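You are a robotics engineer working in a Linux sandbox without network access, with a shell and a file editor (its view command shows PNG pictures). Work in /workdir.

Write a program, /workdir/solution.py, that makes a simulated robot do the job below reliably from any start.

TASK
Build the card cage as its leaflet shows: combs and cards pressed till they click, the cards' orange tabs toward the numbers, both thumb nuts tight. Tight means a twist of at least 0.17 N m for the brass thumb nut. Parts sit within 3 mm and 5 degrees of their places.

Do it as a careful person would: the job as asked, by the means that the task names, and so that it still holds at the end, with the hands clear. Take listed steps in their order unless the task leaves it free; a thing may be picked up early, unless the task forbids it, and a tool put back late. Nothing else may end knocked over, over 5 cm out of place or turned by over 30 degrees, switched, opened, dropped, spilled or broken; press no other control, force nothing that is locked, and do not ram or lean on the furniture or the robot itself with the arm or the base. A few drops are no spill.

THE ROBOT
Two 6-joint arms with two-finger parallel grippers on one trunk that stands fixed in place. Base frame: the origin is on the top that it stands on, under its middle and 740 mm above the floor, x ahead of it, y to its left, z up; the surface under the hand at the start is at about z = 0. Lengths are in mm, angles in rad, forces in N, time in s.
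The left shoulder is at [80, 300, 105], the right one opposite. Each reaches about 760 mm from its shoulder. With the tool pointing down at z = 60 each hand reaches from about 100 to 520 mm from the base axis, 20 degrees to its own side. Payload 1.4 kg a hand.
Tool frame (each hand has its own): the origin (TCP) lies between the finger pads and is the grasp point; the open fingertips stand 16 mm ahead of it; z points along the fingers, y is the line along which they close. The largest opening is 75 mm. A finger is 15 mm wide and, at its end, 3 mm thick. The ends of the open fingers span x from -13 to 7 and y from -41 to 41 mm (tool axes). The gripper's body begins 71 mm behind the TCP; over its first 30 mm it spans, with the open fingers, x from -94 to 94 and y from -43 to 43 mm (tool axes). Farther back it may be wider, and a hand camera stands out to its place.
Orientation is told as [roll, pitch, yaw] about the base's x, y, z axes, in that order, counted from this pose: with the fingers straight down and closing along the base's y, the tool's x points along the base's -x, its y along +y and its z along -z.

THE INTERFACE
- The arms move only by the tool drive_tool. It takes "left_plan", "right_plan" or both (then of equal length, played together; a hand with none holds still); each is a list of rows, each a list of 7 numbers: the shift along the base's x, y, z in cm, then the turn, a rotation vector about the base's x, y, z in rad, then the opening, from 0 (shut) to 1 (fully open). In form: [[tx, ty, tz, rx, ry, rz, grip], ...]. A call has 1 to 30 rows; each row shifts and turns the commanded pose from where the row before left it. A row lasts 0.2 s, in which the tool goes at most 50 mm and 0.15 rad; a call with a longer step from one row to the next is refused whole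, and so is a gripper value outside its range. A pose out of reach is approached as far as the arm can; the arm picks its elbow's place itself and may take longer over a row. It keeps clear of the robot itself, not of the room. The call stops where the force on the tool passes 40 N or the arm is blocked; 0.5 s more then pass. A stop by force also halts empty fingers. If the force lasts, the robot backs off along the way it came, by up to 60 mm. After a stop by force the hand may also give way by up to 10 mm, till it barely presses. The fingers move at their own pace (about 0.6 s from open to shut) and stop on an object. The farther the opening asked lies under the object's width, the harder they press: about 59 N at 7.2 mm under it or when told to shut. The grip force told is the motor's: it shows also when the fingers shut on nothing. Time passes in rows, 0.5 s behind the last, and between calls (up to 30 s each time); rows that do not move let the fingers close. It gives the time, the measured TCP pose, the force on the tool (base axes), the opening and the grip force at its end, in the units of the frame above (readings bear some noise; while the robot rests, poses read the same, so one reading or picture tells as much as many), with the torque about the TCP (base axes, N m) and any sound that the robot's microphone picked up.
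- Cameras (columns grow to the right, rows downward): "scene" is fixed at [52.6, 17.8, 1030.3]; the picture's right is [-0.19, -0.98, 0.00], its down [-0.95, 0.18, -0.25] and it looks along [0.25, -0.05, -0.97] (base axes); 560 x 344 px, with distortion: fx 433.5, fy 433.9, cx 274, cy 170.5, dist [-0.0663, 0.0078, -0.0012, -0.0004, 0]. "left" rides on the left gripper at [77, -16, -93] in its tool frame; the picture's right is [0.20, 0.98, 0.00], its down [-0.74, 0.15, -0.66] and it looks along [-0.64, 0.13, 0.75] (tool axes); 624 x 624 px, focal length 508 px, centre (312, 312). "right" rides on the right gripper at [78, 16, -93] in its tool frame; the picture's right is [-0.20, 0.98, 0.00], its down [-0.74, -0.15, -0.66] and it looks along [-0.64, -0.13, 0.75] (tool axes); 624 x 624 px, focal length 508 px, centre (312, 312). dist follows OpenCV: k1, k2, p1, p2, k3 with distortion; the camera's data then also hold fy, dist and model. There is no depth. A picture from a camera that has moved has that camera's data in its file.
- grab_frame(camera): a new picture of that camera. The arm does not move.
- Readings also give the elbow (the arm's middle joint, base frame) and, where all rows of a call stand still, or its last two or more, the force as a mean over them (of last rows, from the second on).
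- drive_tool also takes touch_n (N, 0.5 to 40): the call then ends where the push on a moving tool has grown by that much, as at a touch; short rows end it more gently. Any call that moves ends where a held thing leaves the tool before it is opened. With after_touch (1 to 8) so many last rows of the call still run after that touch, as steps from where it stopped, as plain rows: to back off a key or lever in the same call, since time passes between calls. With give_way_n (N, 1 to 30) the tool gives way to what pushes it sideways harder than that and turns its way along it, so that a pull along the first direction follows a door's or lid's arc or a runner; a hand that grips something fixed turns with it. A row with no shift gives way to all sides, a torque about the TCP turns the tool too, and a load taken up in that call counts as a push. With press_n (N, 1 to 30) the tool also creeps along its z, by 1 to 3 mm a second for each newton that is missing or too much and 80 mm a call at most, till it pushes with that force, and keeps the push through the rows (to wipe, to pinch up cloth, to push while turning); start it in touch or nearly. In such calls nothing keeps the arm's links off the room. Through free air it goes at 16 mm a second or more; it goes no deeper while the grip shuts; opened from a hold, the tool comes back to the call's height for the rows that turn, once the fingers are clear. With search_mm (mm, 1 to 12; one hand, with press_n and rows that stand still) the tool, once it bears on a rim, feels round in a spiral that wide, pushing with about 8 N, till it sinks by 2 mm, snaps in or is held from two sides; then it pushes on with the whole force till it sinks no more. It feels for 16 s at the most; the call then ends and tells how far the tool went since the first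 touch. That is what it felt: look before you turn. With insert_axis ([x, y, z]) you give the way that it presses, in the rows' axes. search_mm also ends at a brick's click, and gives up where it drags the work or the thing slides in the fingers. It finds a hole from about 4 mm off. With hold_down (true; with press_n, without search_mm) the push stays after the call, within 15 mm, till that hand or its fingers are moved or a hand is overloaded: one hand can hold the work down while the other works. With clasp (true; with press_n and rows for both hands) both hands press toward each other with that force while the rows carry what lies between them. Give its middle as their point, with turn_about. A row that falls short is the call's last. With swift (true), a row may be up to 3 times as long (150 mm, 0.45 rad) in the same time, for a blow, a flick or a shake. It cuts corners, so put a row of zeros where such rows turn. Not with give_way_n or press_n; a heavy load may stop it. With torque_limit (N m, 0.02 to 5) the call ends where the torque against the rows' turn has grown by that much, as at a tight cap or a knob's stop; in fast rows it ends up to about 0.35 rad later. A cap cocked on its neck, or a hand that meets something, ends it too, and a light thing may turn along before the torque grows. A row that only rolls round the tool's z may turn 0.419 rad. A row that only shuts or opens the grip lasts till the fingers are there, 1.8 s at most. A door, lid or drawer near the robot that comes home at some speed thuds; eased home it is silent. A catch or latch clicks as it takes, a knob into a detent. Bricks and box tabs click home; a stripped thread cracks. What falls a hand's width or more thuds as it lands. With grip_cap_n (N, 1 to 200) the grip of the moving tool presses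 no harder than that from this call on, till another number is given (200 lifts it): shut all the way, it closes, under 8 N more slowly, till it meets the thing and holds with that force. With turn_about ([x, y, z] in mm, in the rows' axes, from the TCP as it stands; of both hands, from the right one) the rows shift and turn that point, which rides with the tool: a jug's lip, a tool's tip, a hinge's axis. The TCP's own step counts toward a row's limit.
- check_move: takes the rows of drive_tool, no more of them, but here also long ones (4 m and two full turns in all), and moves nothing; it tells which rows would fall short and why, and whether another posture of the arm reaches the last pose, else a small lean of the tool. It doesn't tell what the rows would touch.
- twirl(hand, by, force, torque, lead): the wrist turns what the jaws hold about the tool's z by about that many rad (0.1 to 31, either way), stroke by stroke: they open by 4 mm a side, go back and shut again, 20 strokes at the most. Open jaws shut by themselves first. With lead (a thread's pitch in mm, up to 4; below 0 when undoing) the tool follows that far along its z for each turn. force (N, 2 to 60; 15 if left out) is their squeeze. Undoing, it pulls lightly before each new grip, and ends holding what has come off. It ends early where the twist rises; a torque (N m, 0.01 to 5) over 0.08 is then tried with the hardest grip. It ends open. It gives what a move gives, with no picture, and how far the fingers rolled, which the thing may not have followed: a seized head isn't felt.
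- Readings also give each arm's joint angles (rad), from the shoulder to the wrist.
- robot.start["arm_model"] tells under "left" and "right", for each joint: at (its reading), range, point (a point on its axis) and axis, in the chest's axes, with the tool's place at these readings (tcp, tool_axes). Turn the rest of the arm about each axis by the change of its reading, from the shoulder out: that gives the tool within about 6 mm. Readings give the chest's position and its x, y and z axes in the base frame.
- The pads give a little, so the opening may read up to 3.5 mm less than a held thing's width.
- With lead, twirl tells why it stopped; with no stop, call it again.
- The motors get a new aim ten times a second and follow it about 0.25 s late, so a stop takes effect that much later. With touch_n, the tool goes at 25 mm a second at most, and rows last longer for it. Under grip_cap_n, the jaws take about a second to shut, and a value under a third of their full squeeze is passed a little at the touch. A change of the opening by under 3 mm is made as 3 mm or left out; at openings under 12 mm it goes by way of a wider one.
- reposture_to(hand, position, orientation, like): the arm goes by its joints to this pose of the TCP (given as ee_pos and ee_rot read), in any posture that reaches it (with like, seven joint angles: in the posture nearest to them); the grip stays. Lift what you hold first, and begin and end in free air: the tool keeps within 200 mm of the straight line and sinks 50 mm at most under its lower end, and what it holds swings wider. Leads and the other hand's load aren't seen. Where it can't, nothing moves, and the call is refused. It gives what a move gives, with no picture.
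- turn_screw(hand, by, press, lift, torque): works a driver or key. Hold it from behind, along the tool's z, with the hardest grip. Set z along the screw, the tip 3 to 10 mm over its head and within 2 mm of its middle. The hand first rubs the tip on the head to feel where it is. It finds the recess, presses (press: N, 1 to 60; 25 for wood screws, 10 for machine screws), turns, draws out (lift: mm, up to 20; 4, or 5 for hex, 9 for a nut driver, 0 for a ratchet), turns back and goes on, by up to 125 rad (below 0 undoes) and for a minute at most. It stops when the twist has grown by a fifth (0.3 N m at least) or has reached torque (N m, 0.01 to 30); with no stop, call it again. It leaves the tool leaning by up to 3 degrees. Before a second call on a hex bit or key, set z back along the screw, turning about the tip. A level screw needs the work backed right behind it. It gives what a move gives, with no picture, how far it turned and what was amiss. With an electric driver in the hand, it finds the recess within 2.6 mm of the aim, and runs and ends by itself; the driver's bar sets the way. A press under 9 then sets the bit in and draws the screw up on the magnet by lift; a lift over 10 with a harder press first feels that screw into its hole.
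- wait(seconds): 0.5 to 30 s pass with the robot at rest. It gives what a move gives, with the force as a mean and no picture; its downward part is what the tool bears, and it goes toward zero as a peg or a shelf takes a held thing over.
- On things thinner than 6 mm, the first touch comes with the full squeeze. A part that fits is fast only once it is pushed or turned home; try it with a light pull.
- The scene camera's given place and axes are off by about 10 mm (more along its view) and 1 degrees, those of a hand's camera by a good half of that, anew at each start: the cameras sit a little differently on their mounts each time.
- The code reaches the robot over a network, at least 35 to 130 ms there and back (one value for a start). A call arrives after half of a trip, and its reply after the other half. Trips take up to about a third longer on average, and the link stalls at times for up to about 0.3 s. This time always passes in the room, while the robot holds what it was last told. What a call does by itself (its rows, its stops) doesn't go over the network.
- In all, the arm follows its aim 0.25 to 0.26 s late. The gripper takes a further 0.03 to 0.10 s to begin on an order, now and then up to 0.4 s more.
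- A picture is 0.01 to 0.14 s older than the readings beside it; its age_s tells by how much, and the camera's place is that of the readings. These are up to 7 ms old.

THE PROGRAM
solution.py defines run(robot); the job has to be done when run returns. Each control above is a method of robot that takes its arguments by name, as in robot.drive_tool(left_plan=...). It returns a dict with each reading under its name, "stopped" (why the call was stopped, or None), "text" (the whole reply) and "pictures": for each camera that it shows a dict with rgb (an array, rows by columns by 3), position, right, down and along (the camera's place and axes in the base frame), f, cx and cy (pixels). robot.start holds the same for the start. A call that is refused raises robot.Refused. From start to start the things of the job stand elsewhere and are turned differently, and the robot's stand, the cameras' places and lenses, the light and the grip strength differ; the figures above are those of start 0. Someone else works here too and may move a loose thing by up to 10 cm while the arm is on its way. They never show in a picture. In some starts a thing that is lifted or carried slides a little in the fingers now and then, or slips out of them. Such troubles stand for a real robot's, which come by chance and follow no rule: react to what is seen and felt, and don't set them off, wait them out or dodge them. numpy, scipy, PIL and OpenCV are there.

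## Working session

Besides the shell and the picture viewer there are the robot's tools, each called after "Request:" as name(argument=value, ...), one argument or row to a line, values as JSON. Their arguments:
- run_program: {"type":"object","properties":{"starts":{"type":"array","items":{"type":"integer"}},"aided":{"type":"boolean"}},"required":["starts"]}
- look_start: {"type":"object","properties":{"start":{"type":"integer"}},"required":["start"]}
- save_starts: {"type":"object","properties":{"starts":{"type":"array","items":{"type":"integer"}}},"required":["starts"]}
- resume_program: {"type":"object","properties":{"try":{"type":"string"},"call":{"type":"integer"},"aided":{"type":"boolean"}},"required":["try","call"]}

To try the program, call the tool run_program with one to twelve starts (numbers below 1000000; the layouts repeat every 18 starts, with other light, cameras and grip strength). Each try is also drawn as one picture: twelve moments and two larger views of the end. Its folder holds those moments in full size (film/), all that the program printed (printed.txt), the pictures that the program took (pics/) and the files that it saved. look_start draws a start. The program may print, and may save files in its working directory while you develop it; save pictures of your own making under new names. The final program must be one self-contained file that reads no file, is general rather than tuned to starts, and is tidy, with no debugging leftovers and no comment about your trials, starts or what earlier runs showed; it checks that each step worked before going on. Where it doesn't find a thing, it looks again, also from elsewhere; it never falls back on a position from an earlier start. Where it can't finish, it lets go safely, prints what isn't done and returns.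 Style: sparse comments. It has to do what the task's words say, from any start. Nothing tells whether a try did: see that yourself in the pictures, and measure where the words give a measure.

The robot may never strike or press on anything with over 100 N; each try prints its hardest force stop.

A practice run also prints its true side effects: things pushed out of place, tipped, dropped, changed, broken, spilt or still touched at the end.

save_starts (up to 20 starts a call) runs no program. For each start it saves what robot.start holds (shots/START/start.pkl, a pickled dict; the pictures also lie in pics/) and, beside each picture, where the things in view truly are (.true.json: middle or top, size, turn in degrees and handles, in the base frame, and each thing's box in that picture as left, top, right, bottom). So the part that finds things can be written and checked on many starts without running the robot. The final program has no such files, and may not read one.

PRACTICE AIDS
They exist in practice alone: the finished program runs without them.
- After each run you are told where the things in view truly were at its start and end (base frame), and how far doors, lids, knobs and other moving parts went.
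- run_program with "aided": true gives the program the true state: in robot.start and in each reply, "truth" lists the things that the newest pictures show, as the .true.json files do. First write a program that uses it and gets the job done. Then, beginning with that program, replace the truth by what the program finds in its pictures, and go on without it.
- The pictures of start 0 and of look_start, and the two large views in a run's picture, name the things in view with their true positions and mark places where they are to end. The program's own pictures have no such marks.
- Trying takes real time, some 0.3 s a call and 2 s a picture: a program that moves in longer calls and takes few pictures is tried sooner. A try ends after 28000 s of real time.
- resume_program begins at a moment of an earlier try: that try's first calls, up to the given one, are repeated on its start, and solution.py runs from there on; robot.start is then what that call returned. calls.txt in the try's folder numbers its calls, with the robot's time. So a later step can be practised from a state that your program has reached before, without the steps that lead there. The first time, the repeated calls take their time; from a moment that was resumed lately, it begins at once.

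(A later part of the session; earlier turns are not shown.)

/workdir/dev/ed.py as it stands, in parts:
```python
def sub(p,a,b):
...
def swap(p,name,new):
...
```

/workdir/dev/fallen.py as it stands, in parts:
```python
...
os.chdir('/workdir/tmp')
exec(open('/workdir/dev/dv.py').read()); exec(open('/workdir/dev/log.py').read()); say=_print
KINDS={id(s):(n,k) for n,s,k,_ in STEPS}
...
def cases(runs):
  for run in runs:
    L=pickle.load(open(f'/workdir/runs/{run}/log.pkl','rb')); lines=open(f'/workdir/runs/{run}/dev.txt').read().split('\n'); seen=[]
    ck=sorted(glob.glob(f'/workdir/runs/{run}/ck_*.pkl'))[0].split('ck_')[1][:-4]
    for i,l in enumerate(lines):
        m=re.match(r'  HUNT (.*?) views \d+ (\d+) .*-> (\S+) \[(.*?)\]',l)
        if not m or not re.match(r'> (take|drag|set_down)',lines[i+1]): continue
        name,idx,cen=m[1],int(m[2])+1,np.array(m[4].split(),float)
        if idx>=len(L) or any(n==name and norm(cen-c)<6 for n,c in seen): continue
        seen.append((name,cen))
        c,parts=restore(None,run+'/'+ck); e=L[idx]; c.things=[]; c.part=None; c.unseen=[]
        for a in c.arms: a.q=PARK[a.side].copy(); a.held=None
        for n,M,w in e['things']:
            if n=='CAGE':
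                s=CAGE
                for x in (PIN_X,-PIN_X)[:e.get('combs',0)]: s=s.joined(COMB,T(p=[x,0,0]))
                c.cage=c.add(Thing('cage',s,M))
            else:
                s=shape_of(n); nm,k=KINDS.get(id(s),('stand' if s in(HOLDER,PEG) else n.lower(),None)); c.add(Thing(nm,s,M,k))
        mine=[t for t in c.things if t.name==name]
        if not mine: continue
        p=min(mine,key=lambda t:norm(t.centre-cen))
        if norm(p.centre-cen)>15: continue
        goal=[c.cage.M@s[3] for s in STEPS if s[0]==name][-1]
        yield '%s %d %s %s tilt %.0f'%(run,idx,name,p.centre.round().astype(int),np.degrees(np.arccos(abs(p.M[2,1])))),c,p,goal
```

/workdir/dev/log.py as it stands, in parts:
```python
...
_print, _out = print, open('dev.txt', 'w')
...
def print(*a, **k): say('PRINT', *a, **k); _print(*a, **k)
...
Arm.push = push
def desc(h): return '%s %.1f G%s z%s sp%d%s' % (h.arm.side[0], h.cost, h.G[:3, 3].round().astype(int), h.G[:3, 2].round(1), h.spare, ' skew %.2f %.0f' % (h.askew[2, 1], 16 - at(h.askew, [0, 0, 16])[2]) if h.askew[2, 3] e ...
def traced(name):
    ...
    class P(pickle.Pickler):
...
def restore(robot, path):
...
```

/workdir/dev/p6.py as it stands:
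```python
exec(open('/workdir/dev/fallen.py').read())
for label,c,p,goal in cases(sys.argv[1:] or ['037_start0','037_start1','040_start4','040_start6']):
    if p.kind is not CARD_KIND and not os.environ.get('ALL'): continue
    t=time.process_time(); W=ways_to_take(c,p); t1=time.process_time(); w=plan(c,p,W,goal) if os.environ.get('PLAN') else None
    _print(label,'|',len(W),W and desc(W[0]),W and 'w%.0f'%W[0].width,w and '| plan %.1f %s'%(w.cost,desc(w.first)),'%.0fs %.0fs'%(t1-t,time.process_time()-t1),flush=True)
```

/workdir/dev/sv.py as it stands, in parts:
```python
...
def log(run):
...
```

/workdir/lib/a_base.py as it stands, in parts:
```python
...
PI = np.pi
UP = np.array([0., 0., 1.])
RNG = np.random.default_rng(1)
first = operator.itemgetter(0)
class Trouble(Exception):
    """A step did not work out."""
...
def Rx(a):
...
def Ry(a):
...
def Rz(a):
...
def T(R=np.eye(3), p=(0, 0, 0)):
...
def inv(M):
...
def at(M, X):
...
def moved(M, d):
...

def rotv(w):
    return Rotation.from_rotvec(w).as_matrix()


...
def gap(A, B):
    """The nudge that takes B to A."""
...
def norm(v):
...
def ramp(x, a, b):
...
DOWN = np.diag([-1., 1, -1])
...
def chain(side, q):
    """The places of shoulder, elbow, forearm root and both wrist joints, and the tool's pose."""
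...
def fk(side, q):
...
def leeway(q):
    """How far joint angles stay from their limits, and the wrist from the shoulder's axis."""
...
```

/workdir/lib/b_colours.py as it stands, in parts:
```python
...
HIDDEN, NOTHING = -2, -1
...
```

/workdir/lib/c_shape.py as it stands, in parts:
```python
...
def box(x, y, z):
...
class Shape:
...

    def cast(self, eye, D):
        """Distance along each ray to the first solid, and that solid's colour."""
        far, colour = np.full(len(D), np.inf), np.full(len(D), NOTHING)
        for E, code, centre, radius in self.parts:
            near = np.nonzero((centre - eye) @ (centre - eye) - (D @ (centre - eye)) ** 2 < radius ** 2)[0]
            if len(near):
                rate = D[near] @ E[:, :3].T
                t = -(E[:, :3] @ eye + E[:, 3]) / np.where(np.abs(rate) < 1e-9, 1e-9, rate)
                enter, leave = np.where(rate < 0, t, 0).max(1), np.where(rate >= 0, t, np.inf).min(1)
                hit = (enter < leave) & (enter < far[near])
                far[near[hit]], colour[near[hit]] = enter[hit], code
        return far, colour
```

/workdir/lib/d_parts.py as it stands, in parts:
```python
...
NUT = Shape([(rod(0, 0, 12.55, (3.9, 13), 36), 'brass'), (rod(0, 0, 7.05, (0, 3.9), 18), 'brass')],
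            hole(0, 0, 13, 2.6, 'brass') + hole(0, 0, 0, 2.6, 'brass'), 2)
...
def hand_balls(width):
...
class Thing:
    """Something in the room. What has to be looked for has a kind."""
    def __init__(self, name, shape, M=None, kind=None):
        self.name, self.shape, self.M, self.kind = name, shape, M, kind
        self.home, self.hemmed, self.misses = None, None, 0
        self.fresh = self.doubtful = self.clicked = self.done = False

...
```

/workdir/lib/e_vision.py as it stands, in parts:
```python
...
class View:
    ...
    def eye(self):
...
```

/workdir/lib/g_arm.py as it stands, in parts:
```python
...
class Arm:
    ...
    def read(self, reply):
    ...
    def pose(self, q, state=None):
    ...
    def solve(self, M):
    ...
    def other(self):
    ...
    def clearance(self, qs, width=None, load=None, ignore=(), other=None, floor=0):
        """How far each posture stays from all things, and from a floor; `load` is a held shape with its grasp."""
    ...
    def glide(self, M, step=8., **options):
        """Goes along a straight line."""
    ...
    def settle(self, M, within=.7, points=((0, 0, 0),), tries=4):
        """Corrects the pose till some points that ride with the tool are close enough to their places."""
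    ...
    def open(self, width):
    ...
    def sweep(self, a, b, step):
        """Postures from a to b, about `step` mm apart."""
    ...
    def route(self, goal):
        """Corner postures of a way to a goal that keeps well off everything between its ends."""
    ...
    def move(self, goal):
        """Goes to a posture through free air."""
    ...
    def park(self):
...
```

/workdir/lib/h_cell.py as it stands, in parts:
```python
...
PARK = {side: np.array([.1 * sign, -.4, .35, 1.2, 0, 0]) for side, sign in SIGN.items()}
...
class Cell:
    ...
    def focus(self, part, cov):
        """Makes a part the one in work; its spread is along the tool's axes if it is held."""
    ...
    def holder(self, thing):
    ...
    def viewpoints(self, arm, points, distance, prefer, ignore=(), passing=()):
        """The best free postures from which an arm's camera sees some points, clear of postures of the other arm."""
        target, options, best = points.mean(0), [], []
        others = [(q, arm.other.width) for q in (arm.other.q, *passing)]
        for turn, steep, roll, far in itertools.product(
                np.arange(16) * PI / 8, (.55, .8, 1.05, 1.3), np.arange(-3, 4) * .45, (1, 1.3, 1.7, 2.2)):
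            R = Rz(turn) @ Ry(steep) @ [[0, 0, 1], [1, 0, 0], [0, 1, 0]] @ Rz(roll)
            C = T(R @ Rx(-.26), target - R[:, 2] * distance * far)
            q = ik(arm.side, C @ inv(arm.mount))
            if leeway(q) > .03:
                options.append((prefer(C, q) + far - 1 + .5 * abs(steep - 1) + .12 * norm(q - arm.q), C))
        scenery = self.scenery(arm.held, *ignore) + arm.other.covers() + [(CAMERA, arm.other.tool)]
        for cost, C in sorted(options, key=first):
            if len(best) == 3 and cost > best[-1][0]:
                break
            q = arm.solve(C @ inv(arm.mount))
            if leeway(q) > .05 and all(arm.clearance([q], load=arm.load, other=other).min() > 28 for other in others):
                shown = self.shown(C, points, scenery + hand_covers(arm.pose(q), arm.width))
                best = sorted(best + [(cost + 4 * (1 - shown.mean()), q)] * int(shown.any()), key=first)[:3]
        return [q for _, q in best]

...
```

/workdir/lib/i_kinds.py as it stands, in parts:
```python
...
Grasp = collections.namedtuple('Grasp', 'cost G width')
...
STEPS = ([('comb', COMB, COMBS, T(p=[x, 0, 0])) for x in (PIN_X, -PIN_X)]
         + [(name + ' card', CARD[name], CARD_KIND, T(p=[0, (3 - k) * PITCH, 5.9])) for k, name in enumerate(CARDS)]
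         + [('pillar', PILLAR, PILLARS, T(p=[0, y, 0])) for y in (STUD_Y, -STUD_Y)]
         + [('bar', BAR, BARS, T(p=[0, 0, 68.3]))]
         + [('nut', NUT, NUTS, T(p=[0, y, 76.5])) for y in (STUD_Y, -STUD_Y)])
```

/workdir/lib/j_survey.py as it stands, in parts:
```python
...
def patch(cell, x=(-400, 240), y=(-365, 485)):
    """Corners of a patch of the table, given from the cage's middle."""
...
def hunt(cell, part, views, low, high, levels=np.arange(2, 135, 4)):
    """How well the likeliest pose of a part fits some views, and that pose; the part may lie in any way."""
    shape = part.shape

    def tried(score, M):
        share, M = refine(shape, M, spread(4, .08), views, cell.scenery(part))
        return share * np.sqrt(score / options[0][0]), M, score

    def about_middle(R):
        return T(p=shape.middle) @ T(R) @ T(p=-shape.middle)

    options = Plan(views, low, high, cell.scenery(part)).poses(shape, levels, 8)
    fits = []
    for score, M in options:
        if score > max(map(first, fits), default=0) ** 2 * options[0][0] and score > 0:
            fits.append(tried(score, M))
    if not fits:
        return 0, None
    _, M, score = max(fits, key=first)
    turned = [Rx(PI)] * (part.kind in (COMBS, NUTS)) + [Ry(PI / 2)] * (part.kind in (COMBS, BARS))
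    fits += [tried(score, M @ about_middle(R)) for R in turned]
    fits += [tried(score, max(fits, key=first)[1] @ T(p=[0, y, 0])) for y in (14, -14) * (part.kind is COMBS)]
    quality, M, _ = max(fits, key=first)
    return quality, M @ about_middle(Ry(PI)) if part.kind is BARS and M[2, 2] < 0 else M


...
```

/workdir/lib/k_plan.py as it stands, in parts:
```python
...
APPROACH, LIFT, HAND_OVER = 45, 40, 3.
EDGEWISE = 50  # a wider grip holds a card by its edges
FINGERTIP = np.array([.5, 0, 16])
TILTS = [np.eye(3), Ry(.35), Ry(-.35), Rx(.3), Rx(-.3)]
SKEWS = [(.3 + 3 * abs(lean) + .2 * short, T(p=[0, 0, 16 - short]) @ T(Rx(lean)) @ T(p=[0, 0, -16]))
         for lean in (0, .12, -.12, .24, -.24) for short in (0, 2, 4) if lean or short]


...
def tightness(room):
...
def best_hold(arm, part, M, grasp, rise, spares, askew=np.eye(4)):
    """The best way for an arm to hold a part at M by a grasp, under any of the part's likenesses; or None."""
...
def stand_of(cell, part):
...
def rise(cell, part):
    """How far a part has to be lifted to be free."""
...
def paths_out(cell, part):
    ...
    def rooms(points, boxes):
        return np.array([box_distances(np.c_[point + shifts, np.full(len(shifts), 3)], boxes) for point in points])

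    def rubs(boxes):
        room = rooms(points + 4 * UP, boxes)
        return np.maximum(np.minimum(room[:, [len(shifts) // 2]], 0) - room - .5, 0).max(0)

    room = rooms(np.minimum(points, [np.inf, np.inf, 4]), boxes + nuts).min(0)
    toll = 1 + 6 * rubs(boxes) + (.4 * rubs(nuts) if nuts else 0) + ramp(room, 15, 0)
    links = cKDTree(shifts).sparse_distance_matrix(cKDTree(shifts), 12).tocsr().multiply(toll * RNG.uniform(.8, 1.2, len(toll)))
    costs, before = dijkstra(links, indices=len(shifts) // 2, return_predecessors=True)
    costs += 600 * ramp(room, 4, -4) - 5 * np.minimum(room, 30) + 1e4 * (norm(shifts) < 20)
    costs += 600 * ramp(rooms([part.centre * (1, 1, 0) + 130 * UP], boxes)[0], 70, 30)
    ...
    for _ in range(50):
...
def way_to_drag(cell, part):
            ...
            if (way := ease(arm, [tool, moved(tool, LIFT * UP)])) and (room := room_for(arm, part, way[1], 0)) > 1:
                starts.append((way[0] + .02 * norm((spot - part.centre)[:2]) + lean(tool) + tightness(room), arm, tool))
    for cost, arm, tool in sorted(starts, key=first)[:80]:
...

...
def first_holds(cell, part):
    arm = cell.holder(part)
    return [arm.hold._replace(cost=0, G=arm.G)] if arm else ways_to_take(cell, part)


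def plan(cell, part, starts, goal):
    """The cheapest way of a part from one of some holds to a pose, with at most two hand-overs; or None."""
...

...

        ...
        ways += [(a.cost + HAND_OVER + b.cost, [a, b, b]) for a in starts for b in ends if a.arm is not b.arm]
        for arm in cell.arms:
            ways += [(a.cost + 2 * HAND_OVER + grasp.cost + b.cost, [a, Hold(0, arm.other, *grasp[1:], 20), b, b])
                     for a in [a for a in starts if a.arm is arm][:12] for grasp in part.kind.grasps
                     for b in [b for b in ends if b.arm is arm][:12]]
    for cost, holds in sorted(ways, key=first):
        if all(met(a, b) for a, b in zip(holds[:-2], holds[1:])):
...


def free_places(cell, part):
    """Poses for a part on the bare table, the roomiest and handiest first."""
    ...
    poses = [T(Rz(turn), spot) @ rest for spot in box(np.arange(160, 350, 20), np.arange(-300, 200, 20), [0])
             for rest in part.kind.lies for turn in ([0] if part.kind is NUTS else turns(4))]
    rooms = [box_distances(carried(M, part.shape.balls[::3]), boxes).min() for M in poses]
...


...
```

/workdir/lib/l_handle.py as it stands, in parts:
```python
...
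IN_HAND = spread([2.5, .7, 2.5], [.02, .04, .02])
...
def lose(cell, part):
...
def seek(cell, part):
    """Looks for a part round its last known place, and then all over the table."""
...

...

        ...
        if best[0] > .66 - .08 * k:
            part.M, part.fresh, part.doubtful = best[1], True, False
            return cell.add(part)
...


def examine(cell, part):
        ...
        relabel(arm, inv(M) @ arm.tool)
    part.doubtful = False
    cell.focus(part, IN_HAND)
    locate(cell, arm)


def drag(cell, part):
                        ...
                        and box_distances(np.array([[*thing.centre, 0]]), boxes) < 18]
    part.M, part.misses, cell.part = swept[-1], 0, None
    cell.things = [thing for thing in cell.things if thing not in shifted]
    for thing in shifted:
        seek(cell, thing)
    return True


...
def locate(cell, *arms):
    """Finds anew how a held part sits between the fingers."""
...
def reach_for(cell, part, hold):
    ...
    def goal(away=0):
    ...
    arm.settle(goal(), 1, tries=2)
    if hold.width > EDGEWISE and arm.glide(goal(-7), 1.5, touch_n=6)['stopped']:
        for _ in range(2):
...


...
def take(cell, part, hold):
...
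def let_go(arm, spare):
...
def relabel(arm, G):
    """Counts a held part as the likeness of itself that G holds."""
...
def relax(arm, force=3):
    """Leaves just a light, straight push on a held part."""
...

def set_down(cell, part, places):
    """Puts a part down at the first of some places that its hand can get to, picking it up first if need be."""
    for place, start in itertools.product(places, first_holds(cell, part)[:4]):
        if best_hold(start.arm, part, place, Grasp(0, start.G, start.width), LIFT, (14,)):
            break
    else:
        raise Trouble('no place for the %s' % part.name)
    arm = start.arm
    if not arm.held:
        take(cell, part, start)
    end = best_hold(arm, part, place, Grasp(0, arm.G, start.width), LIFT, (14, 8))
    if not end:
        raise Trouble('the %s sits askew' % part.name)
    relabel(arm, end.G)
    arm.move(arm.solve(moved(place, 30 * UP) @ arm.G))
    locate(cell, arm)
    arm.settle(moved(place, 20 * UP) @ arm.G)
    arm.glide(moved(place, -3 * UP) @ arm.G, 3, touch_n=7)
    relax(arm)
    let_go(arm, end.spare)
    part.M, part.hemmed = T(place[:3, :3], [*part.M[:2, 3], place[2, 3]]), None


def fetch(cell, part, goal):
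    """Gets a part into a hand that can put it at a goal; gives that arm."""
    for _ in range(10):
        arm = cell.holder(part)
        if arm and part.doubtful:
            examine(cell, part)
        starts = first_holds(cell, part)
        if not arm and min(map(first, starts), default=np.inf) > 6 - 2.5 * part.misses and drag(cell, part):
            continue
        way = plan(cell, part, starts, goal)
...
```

```bash
cd /workdir; python3 - <<'E'
exec(open('/workdir/dev/ed.py').read())
sub('a_base',"""def rotv(w):""","""def pivot(R, point):
    \"\"\"A turn about a point.\"\"\"
    return T(R, point - R @ point)


def rotv(w):""")
sub('j_survey',"""    def about_middle(R):
        return T(p=shape.middle) @ T(R) @ T(p=-shape.middle)

""","")
sub('j_survey',"M @ about_middle(R))","M @ pivot(R, shape.middle))")
sub('j_survey',"M @ about_middle(Ry(PI))","M @ pivot(Ry(PI), shape.middle)")
sub('k_plan',"""SKEWS = [(.3 + 3 * abs(lean) + .2 * short, T(p=[0, 0, 16 - short]) @ T(Rx(lean)) @ T(p=[0, 0, -16]))
         for lean in (0, .12, -.12, .24, -.24) for short in (0, 2, 4) if lean or short]
""","""PAD = box(np.linspace(-5, 6, 6), [0], np.arange(18.5, 4, -1))
""")
sub('c_shape',"""    def cast(self, eye, D):""","""    def contains(self, X):
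        return np.any([(X @ E[:, :3].T + E[:, 3]).max(1) < 0 for E, code, _, _ in self.parts if code != HIDDEN], 0)

    def cast(self, eye, D):""")
swap('k_plan','ways_to_take','''
def bite(shape, G, width):
    """How far both pads reach over the faces that they are to hold."""
    reaches = []
    for side in (Y, -Y):
        touch, foul = (shape.contains(at(G, PAD + side * (width / 2 + beyond))) for beyond in (-.6, 1.5))
        if foul.any() or not touch.any() or abs(PAD[touch, 0].mean() - FINGERTIP[0]) > 3:
            return -np.inf
        reaches.append(FINGERTIP[2] - PAD[touch, 2].min())
    return min(reaches)


def improvised(part):
    """Grasps varied at random, each with a skew; the soundest first."""
    bases, options = [*part.kind.grasps, *part.kind.makeshifts], []
    for k in RNG.integers(len(bases), size=12000 // len(part.kind.likes)):
        cost, G, width = bases[k]
        slide, pitch, skew = RNG.normal(0, (9, .3, .3))
        G = G @ T(p=[slide, 0, -RNG.uniform(0, 10)]) @ pivot(Ry(pitch), FINGERTIP)
        askew = pivot(Rx(skew), np.array([0, -np.sign(skew) * width / 2, 13]))
        if abs(skew) < .7 and any((part.M @ like @ G @ askew)[2, 2] < -.3 for like in part.kind.likes):
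            reach = bite(part.shape, G, width) + 6 * (width > EDGEWISE)
            cost += 1.5 * pitch ** 2 + 5 * skew ** 2 + 6 * ramp(reach, 10, 3) ** 2 + RNG.random() * (.2 + part.misses)
            if reach > 4:
                options.append((Grasp(cost, G @ askew, width), np.eye(4)) if width > EDGEWISE else (Grasp(cost, G, width), askew))
    return sorted(options, key=lambda option: option[0].cost)


def ways_to_take(cell, part, improvise=True):
    """Holds by which a part can be picked up, the best first."""
    def holds(grasp, askew=np.eye(4)):
        spares = [spare for spare in (24, 14, 11, 8) if 25 * abs(askew[2, 1]) + 5 < spare < 75 - grasp.width]
        return filter(None, (best_hold(arm, part, part.M, grasp, height, spares, askew) for arm in cell.arms))

    options, height, loose = list(part.kind.grasps), rise(cell, part), not stand_of(cell, part)
    if loose:
        options += part.kind.makeshifts
        options += [grasp for grasp in part.kind.skims if at(part.M @ grasp.G, box([0], (-30, 30), [16]))[:, 2].max() < 8]
    ways = [hold for grasp in options for hold in holds(grasp)]
    if loose and improvise and min(map(first, ways), default=np.inf) > 2.5 - part.misses:
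        ways = [hold._replace(cost=hold.cost + part.misses * RNG.random()) for hold in ways]
        for grasp, askew in improvised(part):
            if len(ways) < 20 or grasp.cost < sorted(map(first, ways))[10]:
                ways += holds(grasp, askew)
    return sorted(ways, key=first)[:60]
''')
sub('dev/log.py' and '/workdir/dev/log.py',"""' skew %.2f %.0f' % (h.askew[2, 1], 16 - at(h.askew, [0, 0, 16])[2]) if h.askew[2, 3] else ''""","""' skew %.2f' % h.askew[2, 1] if h.askew[2, 1] else ''""")
E
sed -i "s/W and 'w%.0f'%W\[0\].width/W and 'w%.0f lean %.1f bite %.1f'%(W[0].width,lean(p.M@W[0].G@W[0].askew),bite(p.shape,W[0].G,W[0].width))/" dev/p6.py; PLAN=1 python3 dev/p6.py
```

```text
037_start0 124 red card [ 355 -339   25] tilt 33 | 23 r 1.8 G[-43 -12  36] z[ 0.6  0.8 -0. ] sp14 w56 lean 0.1 bite 4.5 | plan 5.7 r 1.8 G[-43 -12  36] z[ 0.6  0.8 -0. ] sp14 3s 1s
037_start0 168 black card [431  53  18] tilt 21 | 1 l 7.6 G[-55   0  34] z[1. 0. 0.] sp24 skew 0.59 w2 lean 1.0 bite 4.5 | plan 11.6 l 7.6 G[-55   0  34] z[1. 0. 0.] sp24 skew 0.59 2s 1s
037_start0 181 black card [423  54  21] tilt 17 | 18 r 2.1 G[25 13 35] z[ 0.2 -1.   0. ] sp14 w56 lean 0.4 bite -inf | plan 6.6 r 2.3 G[33 14 35] z[ 0.3 -1.  -0. ] sp8 2s 1s
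037_start0 221 green card [358  33  15] tilt 18 | 16 r 1.3 G[-37 -17  35] z[0. 1. 0.] sp14 w56 lean 0.3 bite -0.5 | plan 5.1 l 1.6 G[-37 -17  35] z[0. 1. 0.] sp14 0s 0s
037_start0 255 green card [ 286 -148    2] tilt 1 | 31 r 1.3 G[ 33 -17  35] z[0. 1. 0.] sp14 w56 lean 0.0 bite -0.5 | plan 5.5 r 1.3 G[ 33 -17  35] z[0. 1. 0.] sp14 0s 1s
037_start0 284 blue card [320 -26   4] tilt 4 | 36 l 1.2 G[33 17 35] z[ 0. -1.  0.] sp14 w56 lean 0.1 bite -0.5 | plan 4.9 l 1.3 G[35 18 35] z[-0.1 -1.   0. ] sp14 0s 0s
037_start1 125 red card [ 419 -386    2] tilt 1 | 0 [] [] None 1s 0s
037_start1 136 black card [556  86   1] tilt 0 | 1 l 1.6 G[-42  18  35] z[ 0.3 -0.9  0. ] sp14 w56 lean 0.3 bite -inf | plan 5.4 l 1.6 G[-42  18  35] z[ 0.3 -0.9  0. ] sp14 0s 0s
037_start1 168 green card [421 -48  53] tilt 38 | 59 r 0.6 G[-5  0 62] z[ 0.2  0.  -1. ] sp14 w2 lean 1.0 bite 11.5 | plan 1.2 r 0.6 G[-5  0 62] z[ 0.2  0.  -1. ] sp14 1s 0s
037_start1 194 green card [ 448 -170   32] tilt 43 | 3 r 1.7 G[-39 -12  35] z[0.1 1.  0. ] sp8 w56 lean 0.7 bite 4.5 | plan 6.1 r 1.7 G[-39 -12  35] z[0.1 1.  0. ] sp8 0s 0s
037_start1 227 blue card [ 269 -236    4] tilt 1 | 3 r 1.4 G[-39  18  35] z[ 0.1 -1.   0. ] sp14 w56 lean 0.2 bite -0.5 | plan 5.7 r 1.4 G[-39  18  35] z[ 0.1 -1.   0. ] sp14 0s 0s
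037_start1 268 yellow card [455  86  18] tilt 12 | 7 l 2.0 G[-50   0  47] z[ 1.   0.  -0.2] sp14 skew 0.27 w2 lean 1.2 bite 9.5 | plan 6.9 l 2.7 G[-52   0  50] z[ 0.9  0.  -0.4] sp14 skew 0.22 4s 0s
040_start4 109 red card [ 332 -323    3] tilt 3 | 2 r 2.2 G[ -6 -18  32] z[0.1 1.  0. ] sp8 w63 lean 0.1 bite -0.5 | plan 6.9 r 2.8 G[ 10 -18  32] z[0.1 1.  0. ] sp8 0s 0s
040_start4 167 black card [468 185  29] tilt 74 | 4 l 1.8 G[15  0 62] z[-0.2  0.  -1. ] sp8 w2 lean 0.3 bite 11.5 | plan 2.9 l 2.4 G[ 7  0 62] z[ 0.3  0.  -0.9] sp8 0s 0s
040_start4 192 green card [432 103  18] tilt 21 | 0 [] [] None 2s 0s
040_start4 201 green card [421 104  17] tilt 17 | 8 r 4.2 G[-41  13  34] z[-0.1 -1.   0.1] sp8 w56 lean 0.2 bite 2.5 | plan 7.9 r 4.2 G[-41  13  34] z[-0.1 -1.   0.1] sp8 2s 0s
040_start4 545 green card [415 -98  48] tilt 2 | 6 r 1.7 G[-6 12 32] z[ 0.1 -1.   0. ] sp8 w63 lean 0.2 bite 5.5 | plan 6.7 l 3.1 G[-42  12  35] z[ 0.3 -0.9  0. ] sp14 0s 0s
040_start4 610 blue card [ 206 -364    4] tilt 1 | 0 [] [] None 1s 0s
040_start4 617 blue card [ 286 -352    3] tilt 1 | 2 r 1.9 G[-42  18  35] z[ 0.3 -0.9  0. ] sp8 w56 lean 0.3 bite -inf | plan 6.2 r 1.9 G[-42  18  35] z[ 0.3 -0.9  0. ] sp8 0s 0s
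040_start6 106 red card [ 460 -183   26] tilt 34 | 4 l 2.4 G[-28   0  -5] z[0.7 0.  0.7] sp14 skew -0.28 w2 lean 0.9 bite 11.5 | plan 6.0 l 2.4 G[-28   0  -5] z[0.7 0.  0.7] sp14 skew -0.28 3s 0s
040_start6 115 red card [ 454 -193   14] tilt 17 | 0 [] [] None 3s 0s
040_start6 166 black card [424  15  58] tilt 60 | 56 l 1.4 G[-34   0  -6] z[0.2 0.  1. ] sp14 skew -0.03 w2 lean 0.8 bite 9.5 | plan 5.0 l 1.4 G[-34   0  -6] z[0.2 0.  1. ] sp14 skew -0.03 3s 0s
040_start6 193 green card [605 170   2] tilt 8 | 0 [] [] None 1s 0s
040_start6 202 green card [ 450 -252   28] tilt 22 | 5 r 2.8 G[41 11 36] z[ 0.2 -1.  -0.1] sp14 w56 lean 0.6 bite 3.5 | plan 9.0 r 5.3 G[36  5 38] z[ 0.  -0.9 -0.4] sp14 2s 1s
040_start6 210 green card [ 441 -225   18] tilt 29 | 0 [] [] None 3s 0s
040_start6 217 green card [ 433 -225   17] tilt 26 | 0 [] [] None 3s 0s
040_start6 458 blue card [316  37   6] tilt 2 | 8 l 1.4 G[-37  17  35] z[ 0. -1.  0.] sp14 w56 lean 0.0 bite -0.5 | plan 5.1 l 1.4 G[-37  17  35] z[ 0. -1.  0.] sp14 0s 0s
040_start6 524 yellow card [408   9  70] tilt 85 | 20 r 0.8 G[48  0 33] z[-1.   0.  -0.2] sp24 w2 lean 0.7 bite 11.5 | plan 4.5 l 1.0 G[48  0 33] z[-1.   0.  -0.2] sp24 0s 0s
040_start6 620 white card [570 403  -2] tilt 3 | 0 [] [] None 1s 0s
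040_start6 637 white card [586 456   6] tilt 5 | 0 [] [] None 1s 0s
```

```bash
cd /workdir; python3 dev/pv.py 040_start6 3 500 112 113 114 207 208 209
```

```text
(no output)
```

View /workdir/tmp/a.png

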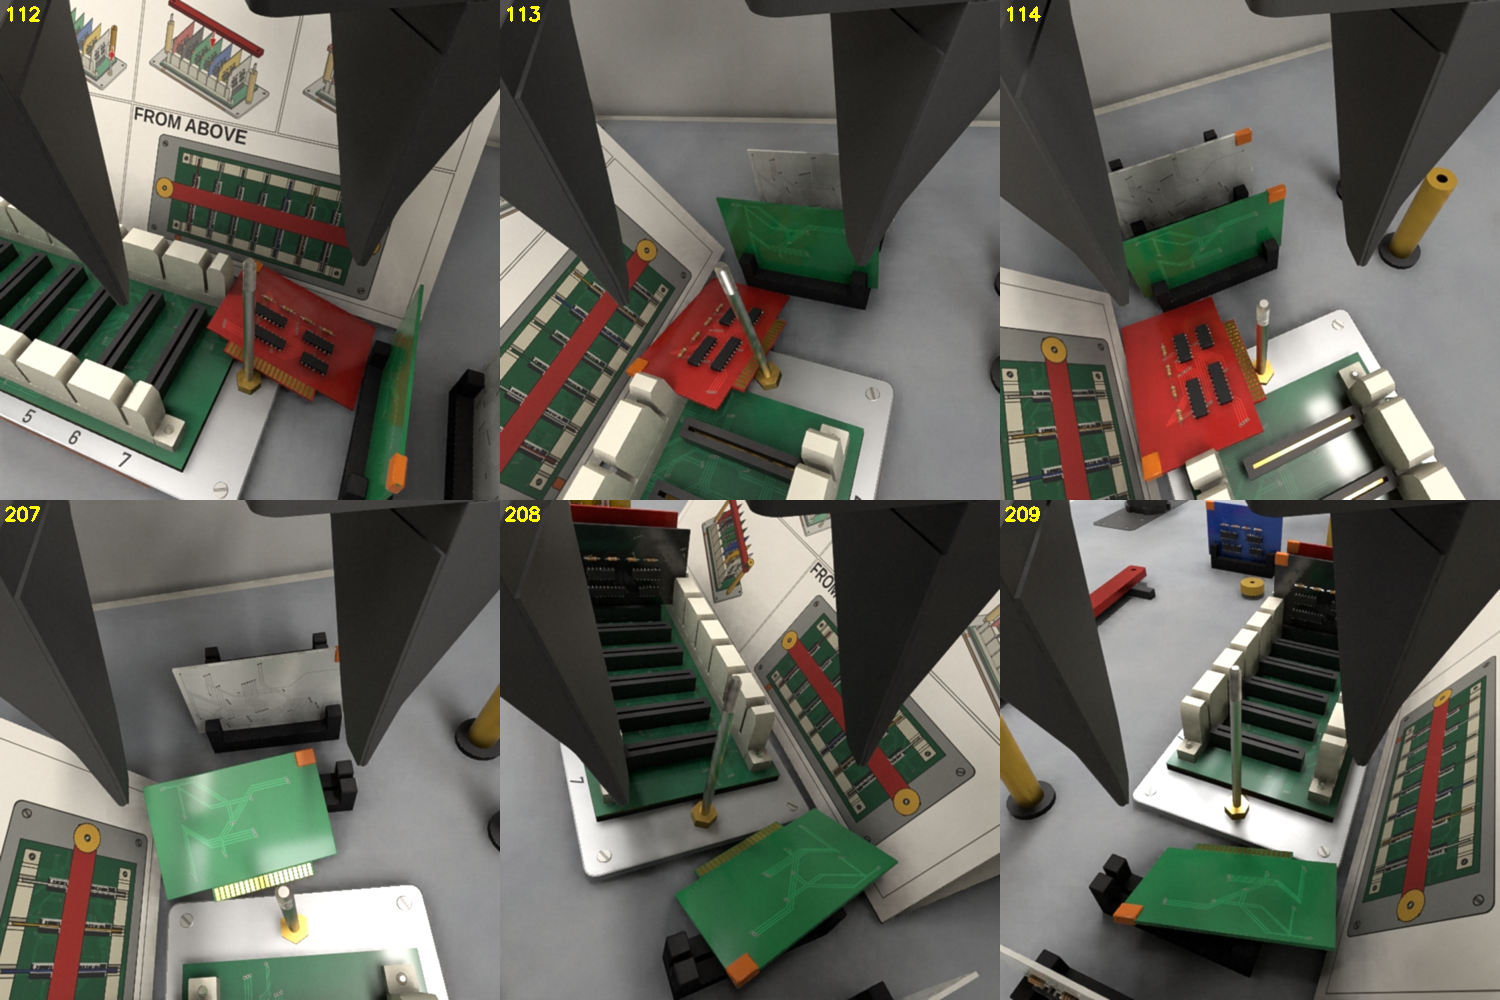

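```bash
cd /workdir; grep -n -B12 -A8 "passed its limit at 51" runs/040_start6/dev.txt | grep -v refine | cut -c1-230 | head -36; grep -n "passed its limit" runs/040_start6/dev.txt | cut -c1-150
```

```text
918-  pic 290 [1049] right cage 311/330 [-0.4 -0.  -0.8 -0.1  0.   0.1]  
919-  pic 291 [1051] right cage 313/353 [-0.2  1.3  0.1  0.  -0.   0.1]  
920-  pic 292 [1053] right cage 214/275 [ 0.6 -1.6 -0.8 -0.1  0.1 -0.1]  
922-  HUNT green card views 290 292 patch 238.0 -341.0 486.0 -93.0 -> 0.96 [ 434. -226.   16.] tilt 63 truth {(431.0, -232.0, 18.0): 63} cpu 2
923-  pic 293 [1055] right cage 326/418 [-0.2 -1.6  0.  -0.   0.  -0.1]  
924-  pic 294 [1057] right cage 202/242 [ 1.1 -1.   0.3 -0.  -0.1 -0.1]  
925-  pic 295 [1059] right cage 61/69 [ 0.5 -1.2 -0.3 -0.1 -0.  -0.1]  
927-  HUNT green card views 290 295 patch 340.0 -320.0 528.0 -132.0 -> 0.91 [ 434. -226.   17.] tilt 64 truth {(431.0, -232.0, 18.0): 63} cpu 4
928-> drag [1059] t=2043 real=1642 green card [ 434. -226.   17.]
929-  DRAG green card [ 434. -226.   17.] ('right', array([ 424., -222.,   18.]), array([ 0.,  0., -1.]), [[-8, 0], [-40, 0], [-72, 8]]) cpu 1
930:   [1061] right drive_tool ['stopped in row 4 (right hand): the force on the tool passed its limit at 51 N (the readings are from after the stop); the commanded pose is now the me'] [-1.  -1.2 -5.6]
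931:< drag TROUBLE stopped on the way: stopped in row 4 (right hand): the force on the tool passed its limit at 51 N (the readings are from after the stop); the commanded pose is now the measured one
932:< fit TROUBLE stopped on the way: stopped in row 4 (right hand): the force on the tool passed its limit at 51 N (the readings are from after the stop); the commanded pose is now the measured one
933-> recover [1061] t=2051 real=1647
934:PRINT trying again: stopped on the way: stopped in row 4 (right hand): the force on the tool passed its limit at 51 N (the readings are from after the stop); the commanded pose is now the measured one
935-> fit [1064] t=2056 real=1649 green card [ 434. -226.   17.] 
936-> drag [1064] t=2056 real=1650 green card [ 434. -226.   17.]
937-  DRAG green card [ 434. -226.   17.] ('right', array([ 435., -233.,   25.]), array([ 0.2, -0.2, -0.9]), [[-8, 0], [-40, 0], [-72, 8]]) cpu 1
938-  pic 296 [1067] right cage None  
939-   [1070] right drive_tool ["stopped in row 9 (right hand): the force on the tool changed by as much as was asked; the commanded pose now lies on the row's line, as far along as t"] [-0.3  0.6  1.3]
940-    push 8 F [-0.2  1.   5.6] T [-0.07 -0.04  0.  ] None
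941-    push 8 F [0.8 0.5 9.7] T [-0.08 -0.05  0.01] None
942-    push 0 F [-0.4 -0.6 -0.4] T [-0.03 -0.04 -0.05] None
930:   [1061] right drive_tool ['stopped in row 4 (right hand): the force on the tool passed its limit at 51 N (the readings are from after the stop);
931:< drag TROUBLE stopped on the way: stopped in row 4 (right hand): the force on the tool passed its limit at 51 N (the readings are from after the 
932:< fit TROUBLE stopped on the way: stopped in row 4 (right hand): the force on the tool passed its limit at 51 N (the readings are from after the s
934:PRINT trying again: stopped on the way: stopped in row 4 (right hand): the force on the tool passed its limit at 51 N (the readings are from after
1134:   [1370] right drive_tool ['stopped in row 3 (right hand): the force on the tool passed its limit at 49 N (the readings are from after the stop)
1135:< drag TROUBLE stopped on the way: stopped in row 3 (right hand): the force on the tool passed its limit at 49 N (the readings are from after the
1136:< fit TROUBLE stopped on the way: stopped in row 3 (right hand): the force on the tool passed its limit at 49 N (the readings are from after the 
1138:PRINT trying again: stopped on the way: stopped in row 3 (right hand): the force on the tool passed its limit at 49 N (the readings are from afte
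1433:   [1810] right drive_tool ['stopped in row 3 (right hand): the force on the tool passed its limit at 43 N (the readings are from after the stop)
1775:   [2230] left drive_tool ['stopped in row 1 (left hand): the force on the tool passed its limit at 43 N (the readings are from after the stop); 
```

```bash
cd /workdir; sed -n '1425,1440p;1768,1780p' runs/040_start6/dev.txt | cut -c1-190; grep -n "^ *\(1060\|1061\|1062\|1369\|1370\|1809\|1810\|2229\|2230\)\b" runs/040_start6/calls.txt | cut -c1-520
```

```text
> press [1802] t=3500 real=2623 right
    push 10 F [0.8 1.3 9.4] T [0.01 0.37 0.02] [ 0.1 -0.7  3.2  0.2 -0.  -0.2]
    push 16 F [-1.  -1.  11.2] T [0.   0.29 0.03] [ 2.1  0.7 -0.4 -0.  -0.2 -0.2]
    push 22 F [-0.1 -0.7 20.1] T [0.02 0.04 0.07] [ 4.4  0.5 -5.2 -0.2 -0.6 -0.1]
    push 26 F [-3.1 -0.5 23.9] T [ 0.1  -0.04  0.02] [ 4.8 -2.1 -6.7 -0.8 -0.5 -0.3]
    push 30 F [-0.6 -0.2 25.9] T [0.07 0.   0.02] [  2.7  -2.8 -10.7  -1.1  -0.1  -0.2]
    push 34 F [-3.3 -0.6 32.4] T [0.12 0.03 0.04] [  3.   -3.5 -12.9  -1.5  -0.1  -0.4]
    push 37 F [-4.1 -0.9 35.5] T [0.13 0.   0.08] [  2.3  -3.3 -13.8  -1.5  -0.2  -0.3]
   [1810] right drive_tool ['stopped in row 3 (right hand): the force on the tool passed its limit at 43 N (the readings are from after the stop); the commanded pose is now the me'] [-4.9 -2
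    push 40 F [-4.9 -2.  13.2] T [ 0.12 -0.39  0.05] [ 7.2 -0.7 -5.2 -0.9 -1.7 -0.2]
    push 3 F [-0.8 -0.1  2.7] T [ 0.09 -0.02  0.08] [ 8.  -0.5 -3.3 -0.8 -1.8 -0.2]
  pic 475 [1815] left blue card 109/122 [ 0.9  1.   1.1 -0.3  4.5  1.4] cage err [ 0.9  0.9  1.1 -0.3  4.4  1.4]
  pic 476 [1816] right blue card 86/97 [-0.1 -0.8 -0.  -0.4  0.8 -1.4] cage err [ 0.6  0.3  1.  -0.6  5.1 -0. ]
< insert widths [75.0, 13.8] [422.2 -83.3  49.9]
      truth video card [421.0, -89.0, 51.0] -90.0 6
> press_anew [1816] t=3520 real=2639 blue card [422. -83.  50.] 
< fit TROUBLE no place for the white card
> recover [2223] t=4303 real=3326
PRINT trying again: no place for the white card
> fit [2223] t=4303 real=3326 white card [570. 403.  -2.] 
> drag [2223] t=4303 real=3326 white card [570. 403.  -2.]
  DRAG white card [570. 403.  -2.] ('left', array([574., 376.,   4.]), array([ 0.3,  0. , -0.9]), [[-24, -24], [-56, -56]]) cpu 1
  pic 620 [2226] left cage None  
   [2230] left drive_tool ['stopped in row 1 (left hand): the force on the tool passed its limit at 43 N (the readings are from after the stop); the commanded pose is now the mea'] [-1.4 -0.
   [2232] left drive_tool ["stopped in row 4 (left hand): the force on the tool changed by as much as was asked; the commanded pose now lies on the row's line, as far along as th"] [-1.7 -1.
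    push 8 F [-2.4 -0.1 -0.8] T [ 0.02 -0.02  0.04] None
    push 8 F [2.7 0.1 6.2] T [-0.01  0.05  0.02] None
    push 0 F [3.  1.2 1.8] T [-0.02 -0.01  0.  ] None
    push 0 F [1.  0.2 0.2] T [-0.02  0.02 -0.03] None
1060:1060 2049.8 s drive_tool
1061:1061 2051.2 s drive_tool
1062:1062 2052.7 s drive_tool
1369:1369 2694.2 s drive_tool
1370:1370 2695.3 s drive_tool
1809:1809 3512.7 s drive_tool
1810:1810 3513.8 s drive_tool
2229:2229 4325.9 s drive_tool
2230:2230 4326.9 s drive_tool
```

```bash
cd /workdir; python3 dev/pv.py 040_start6 3 500 294a 295a 296a; python3 - <<'E'
exec(open('/workdir/dev/sv.py').read())
np.set_printoptions(precision=2,suppress=True)
L=log('040_start6')
for i in range(len(L)):
    e=L[i]
    if e['n'] in (1059,1067,1368,1367,1366): print(i,e['n'],e['side'],e['q'],fk(e['side'],e['q'])[:3,3],fk(e['side'],e['q'])[:3,2],chain(e['side'],e['q'])[0][1:].round())
for n,M,w in L[295]['things']:
    if n in('LEAFLET','CAGE'): print(n,M[:3,3],np.degrees(np.arctan2(M[1,0],M[0,0])))
E
```

```text
295 1059 right [ 0.35  0.46 -0.24  1.37 -0.34  1.38] [ 417.5 -185.   100.9] [ 0.09 -0.32 -0.94] [[ 189. -253.  341.]
 [ 238. -235.  391.]
 [ 426. -166.  346.]
 [ 424. -166.  272.]]
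296 1067 right [ 0.21  0.33  0.02  1.05 -0.31  1.01] [ 429.  -236.4   81.2] [ 0.22 -0.26 -0.94] [[ 164. -278.  354.]
 [ 221. -266.  397.]
 [ 410. -225.  326.]
 [ 421. -223.  253.]]
369 1367 right [ 0.35  0.46 -0.25  1.37 -0.34  1.38] [ 419.4 -185.1  101.6] [ 0.1  -0.32 -0.94] [[ 190. -253.  341.]
 [ 239. -235.  391.]
 [ 427. -167.  347.]
 [ 426. -167.  273.]]
CAGE [418.33 -55.2   11.6 ] 0.7723671239869243
LEAFLET [583.32 -51.48   0.  ] -0.8594366926962348
```

View /workdir/tmp/a.png

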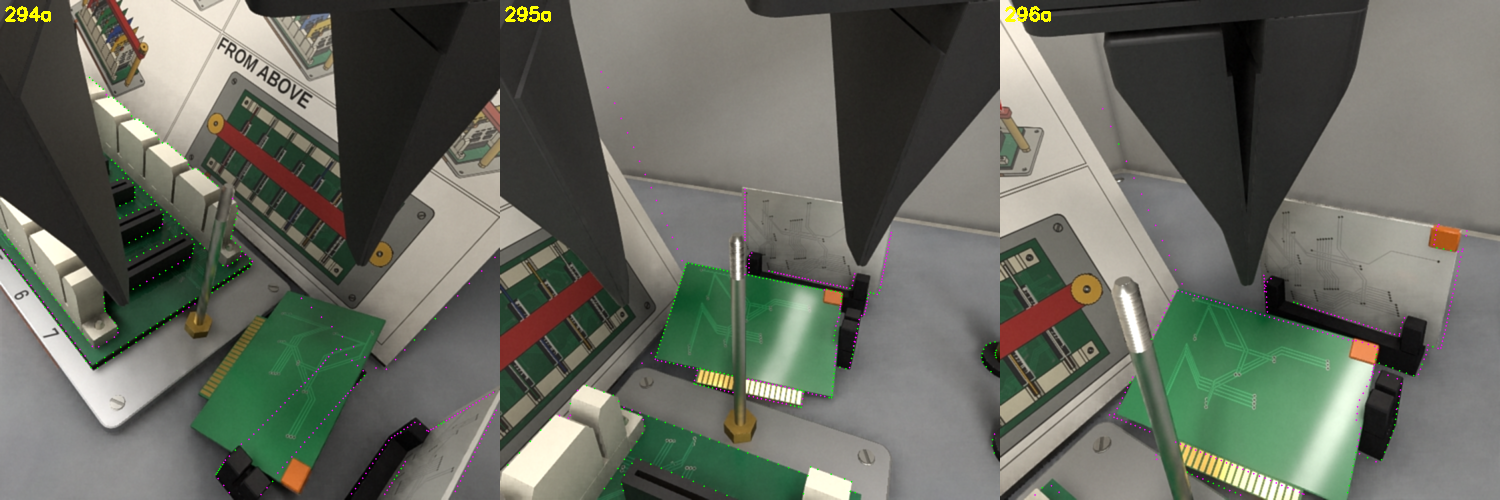

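```bash
cd /workdir; python3 - <<'E'
exec(open('/workdir/dev/ed.py').read())
sub('h_cell',"""            if leeway(q) > .05 and all(arm.clearance([q], load=arm.load, other=other).min() > 28 for other in others):
""","""            if leeway(q) > .05 and all(arm.clearance([q], width, arm.load, other=other).min() > 28 for width, other in cases):
""")
sub('h_cell',"""        others = [(q, arm.other.width) for q in (arm.other.q, *passing)]
""","""        cases = [(arm.width, (q, arm.other.width)) for q in (arm.other.q, *passing)] + [(0, None)]
""")
# drag learns where it was blocked
sub('d_parts',"self.home, self.hemmed, self.misses = None, None, 0","self.home, self.hemmed, self.misses, self.snags = None, None, 0, []")
sub('k_plan',"""+ ramp(room, 15, 0)
""","""+ ramp(room, 15, 0)
    toll += sum(40 * ramp(norm((part.centre + shifts - snag)[:, :2]), 16, 8) for snag in part.snags)
""")
sub('k_plan',"""starts.append((way[0] + .02 * norm((spot - part.centre)[:2]) + lean(tool) + tightness(room), arm, tool))""",
"""cost = way[0] + lean(tool) + tightness(room) + .02 * norm((spot - part.centre)[:2]) / (1 + len(part.snags))
                starts.append((cost + .3 * len(part.snags) * RNG.random(), arm, tool))""")
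sub('l_handle',"""    part.M, part.misses, cell.part = swept[-1], 0, None
    cell.things = [thing for thing in cell.things if thing not in shifted]
    for thing in shifted:
        seek(cell, thing)
""","""    course = [part.centre + gap(tool, tools[0])[:3] for tool in tools]
    part.M, part.misses, cell.part = swept[len(swept) // 2], 0, None
    cell.things = [thing for thing in cell.things if thing not in shifted]
    for thing in shifted:
        seek(cell, thing)
    part.snags += course[norm(course - part.centre).argmin() + 2:][:1]
""")
sub('l_handle',"""    locate(cell, arm)
    part.misses = 0
""","""    locate(cell, arm)
    part.misses, part.snags = 0, []
""")
sub('l_handle',"part.M, part.fresh, part.doubtful = best[1], True, False","part.M, part.fresh, part.doubtful = best[1], True, True")
sub('l_handle',"if hold.width > EDGEWISE and arm.glide(goal(-7), 1.5, touch_n=6)['stopped']:","if hold.width > EDGEWISE and arm.glide(goal(-8), 1.5, touch_n=6)['stopped']:")
swap('l_handle','set_down','''
def set_down(cell, part, places):
    """Puts a part down at the first of some places that its hand can get to, or else as it comes."""
    def ending(arm, G, width, place):
        return best_hold(arm, part, place, Grasp(0, G, width), LIFT, (14, 8))

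    starts = first_holds(cell, part)[:4]
    if not starts:
        raise Trouble('no hand gets at the %s' % part.name)
    start = next((hold for place in places for hold in starts if ending(*hold[1:4], place)), starts[0])
    arm = start.arm
    if not arm.held:
        take(cell, part, start)
    loose = [inv(T(Rz(turn) @ DOWN @ Ry(-.2)) @ inv(arm.G)) for turn in (0, .8, -.8, 1.6, -1.6)]
    lowest = np.vstack([part.shape.corners, at(arm.G, hand_balls(start.width)[:, :3] + 3 * UP)])
    makeshifts = free_places(cell, part, [moved(M, -at(M, part.shape.middle) * (1, 1, 0) - at(M, lowest)[:, 2].min() * UP) for M in map(inv, loose)])
    for k, place in enumerate(places + makeshifts):
        if end := ending(arm, arm.G, start.width, place):
            break
    else:
        raise Trouble('no place for the %s' % part.name)
    relabel(arm, end.G)
    arm.move(arm.solve(moved(place, 30 * UP) @ arm.G))
    locate(cell, arm)
    arm.settle(moved(place, 20 * UP) @ arm.G)
    arm.glide(moved(place, -3 * UP) @ arm.G, 3, touch_n=7)
    relax(arm)
    let_go(arm, end.spare)
    part.M, part.hemmed = T(place[:3, :3], [*part.M[:2, 3], place[2, 3]]), None
    if k >= len(places):
        lose(cell, part)
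''')
E
grep -n "free_places" lib/*.py dev/*.py | cut -c1-170
```

```text
lib/k_plan.py:247:def free_places(cell, part):
lib/l_handle.py:240:    makeshifts = free_places(cell, part, [moved(M, -at(M, part.shape.middle) * (1, 1, 0) - at(M, lowest)[:, 2].min() * UP) for M in map(inv, loose)])
lib/l_handle.py:269:            set_down(cell, part, free_places(cell, part))
lib/m_job.py:186:            set_down(cell, nut, free_places(cell, nut))
lib/m_job.py:242:                set_down(cell, arm.held, [arm.held.home] + free_places(cell, arm.held))
dev/p2.py:10:            if h>1.2: print('   NO WAY? nut',p.M[:2,3],'later %.1f'%h,'now',w and desc(w[0]),'spot',free_places(c,p)[0][:2,3],'%.0fs'%(time.time()-t0))
```

```bash
cd /workdir; python3 - <<'E'
exec(open('/workdir/dev/ed.py').read())
swap('l_handle','set_down','''
def set_down(cell, part, preferred=()):
    """Puts a part on the open table, picking it up first if need be: in a steady pose, or else as it comes."""
    def ending(hold, place):
        return best_hold(hold.arm, part, place, Grasp(0, hold.G, hold.width), LIFT, (14, 8))

    starts = first_holds(cell, part)[:4]
    if not starts:
        raise Trouble('no hand gets at the %s' % part.name)
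    steady = [*preferred, *free_places(cell, part, part.kind.lies)]
    if not cell.holder(part):
        take(cell, part, next((hold for place in steady for hold in starts if ending(hold, place)), starts[0]))
    hold, = first_holds(cell, part)
    arm, M = hold.arm, T(DOWN @ Ry(-.2)) @ inv(hold.G)
    lowest = min(at(M, part.shape.corners)[:, 2].min(), -19)
    rough = free_places(cell, part, [moved(M, -at(M, part.shape.middle) * (1, 1, 0) - lowest * UP)])
    for k, place in enumerate(steady + rough):
        if end := ending(hold, place):
            break
    else:
        raise Trouble('no place for the %s' % part.name)
    relabel(arm, end.G)
    arm.move(arm.solve(moved(place, 30 * UP) @ arm.G))
    locate(cell, arm)
    arm.settle(moved(place, 20 * UP) @ arm.G)
    arm.glide(moved(place, -3 * UP) @ arm.G, 3, touch_n=7)
    relax(arm)
    let_go(arm, end.spare)
    part.M, part.hemmed = T(place[:3, :3], [*part.M[:2, 3], place[2, 3]]), None
    if k >= len(steady):
        seek(cell, part)
''')
sub('k_plan','''def free_places(cell, part):
    """Poses for a part on the bare table, the roomiest and handiest first."""''','''def free_places(cell, part, rests):
    """Poses for a part that rests on the bare table in one of some ways, the roomiest and handiest first."""''')
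sub('k_plan',"for rest in part.kind.lies for turn in ([0]","for rest in rests for turn in ([0]")
sub('l_handle',"set_down(cell, part, free_places(cell, part))","set_down(cell, part)")
sub('m_job',"set_down(cell, nut, free_places(cell, nut))","set_down(cell, nut)")
sub('m_job',"set_down(cell, arm.held, [arm.held.home] + free_places(cell, arm.held))","set_down(cell, arm.held, [arm.held.home])")
sub('l_handle','''    for arm in cell.arms:
        arm.park()
        arm.open(75)
    low, high = patch(cell)
''','''    cell.things, cell.part = [thing for thing in cell.things if thing is not part], None
    for arm in cell.arms:
        arm.park()
        arm.open(75)
    low, high = patch(cell)
''')
sub('l_handle','''    part.M, part.misses, cell.part = swept[len(swept) // 2], 0, None
    cell.things = [thing for thing in cell.things if thing not in shifted]
''','''    part.M, part.misses = swept[len(swept) // 2], 0
''')
sub('l_handle','''    arm = cell.holder(part)
    arm.other.park()
    arm.other.open(75)
''','''    arm, part.doubtful = cell.holder(part), False
    arm.other.park()
    arm.other.open(75)
''')
sub('l_handle','''    part.doubtful = False
    cell.focus(part, IN_HAND)
''','''    cell.focus(part, IN_HAND)
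''')
E
cat > dev/p7.py <<'E'
"route heights for carrying cards from holders to the cage"
exec(open('/workdir/dev/fallen.py').read())
for ck in sys.argv[1:]:
    c,parts=restore(None,ck)
    for t in c.things+parts:
        for k,v in vars(Thing('',NUT)).items(): vars(t).setdefault(k,v)
    for a in c.arms: a.q=PARK[a.side].copy()
    out=[]; t=time.process_time()
    for k,(name,shape,kind,seat) in enumerate(STEPS):
        p=next(p for p in parts if p.name==name and not p.done); goal=c.cage.M@seat
        W=ways_to_take(c,p); w=plan(c,p,W,goal)
        if w and not w.meeting:
            a=w.first.arm; a.width=w.first.width; a.held=p; a.G=w.first.G; a.q=a.solve(moved(p.M@a.G,LIFT*UP)); a.G=w.last.G
            way=a.route(a.solve(moved(goal,(kind.stages[0][0]+10)*UP)@a.G))
            qs=[q for x,y in zip(way,way[1:]) for q in a.sweep(x,y,8)]; P=np.array([at(a.pose(q)@inv(a.G),shape.middle) for q in qs])
            out.append('%s z%.0f l%.0f'%(name[:3],P[:,2].max(),norm(np.diff(P,axis=0)).sum())); a.held=None; a.q=PARK[a.side].copy()
        p.M=goal; p.done=True
    _print(ck,'; '.join(out),'%.0fs'%(time.process_time()-t))
E
python3 dev/p7.py 040_start4/-1 040_start6/-1 033_start8/-1 033_start3/-1
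```

```text
040_start4/-1 com z132 l297; red z183 l527; bla z317 l530; gre z332 l668; gre z284 l488; blu z177 l443; yel z187 l472; whi z427 l748; pil z210 l521; pil z253 l356; bar z159 l301; nut z158 l246; nut z250 l626 12s
040_start6/-1 com z252 l644; com z108 l177; red z189 l540; bla z395 l652; gre z326 l742; gre z211 l437; blu z182 l452; yel z245 l547; whi z218 l393; pil z176 l407; pil z232 l315; bar z161 l312; nut z153 l473; nut z183 l458 13s
033_start8/-1 com z86 l160; red z164 l520; bla z199 l436; gre z173 l427; gre z193 l466; blu z150 l394; yel z162 l443; whi z189 l430; pil z281 l582; pil z207 l274; bar z195 l309; nut z293 l551; nut z155 l386 9s
033_start3/-1 com z200 l422; red z309 l644; bla z561 l1080; gre z205 l377; gre z330 l664; blu z182 l412; yel z397 l741; whi z208 l460; pil z375 l767; pil z156 l154; bar z183 l332; nut z248 l638; nut z183 l247 15s
```

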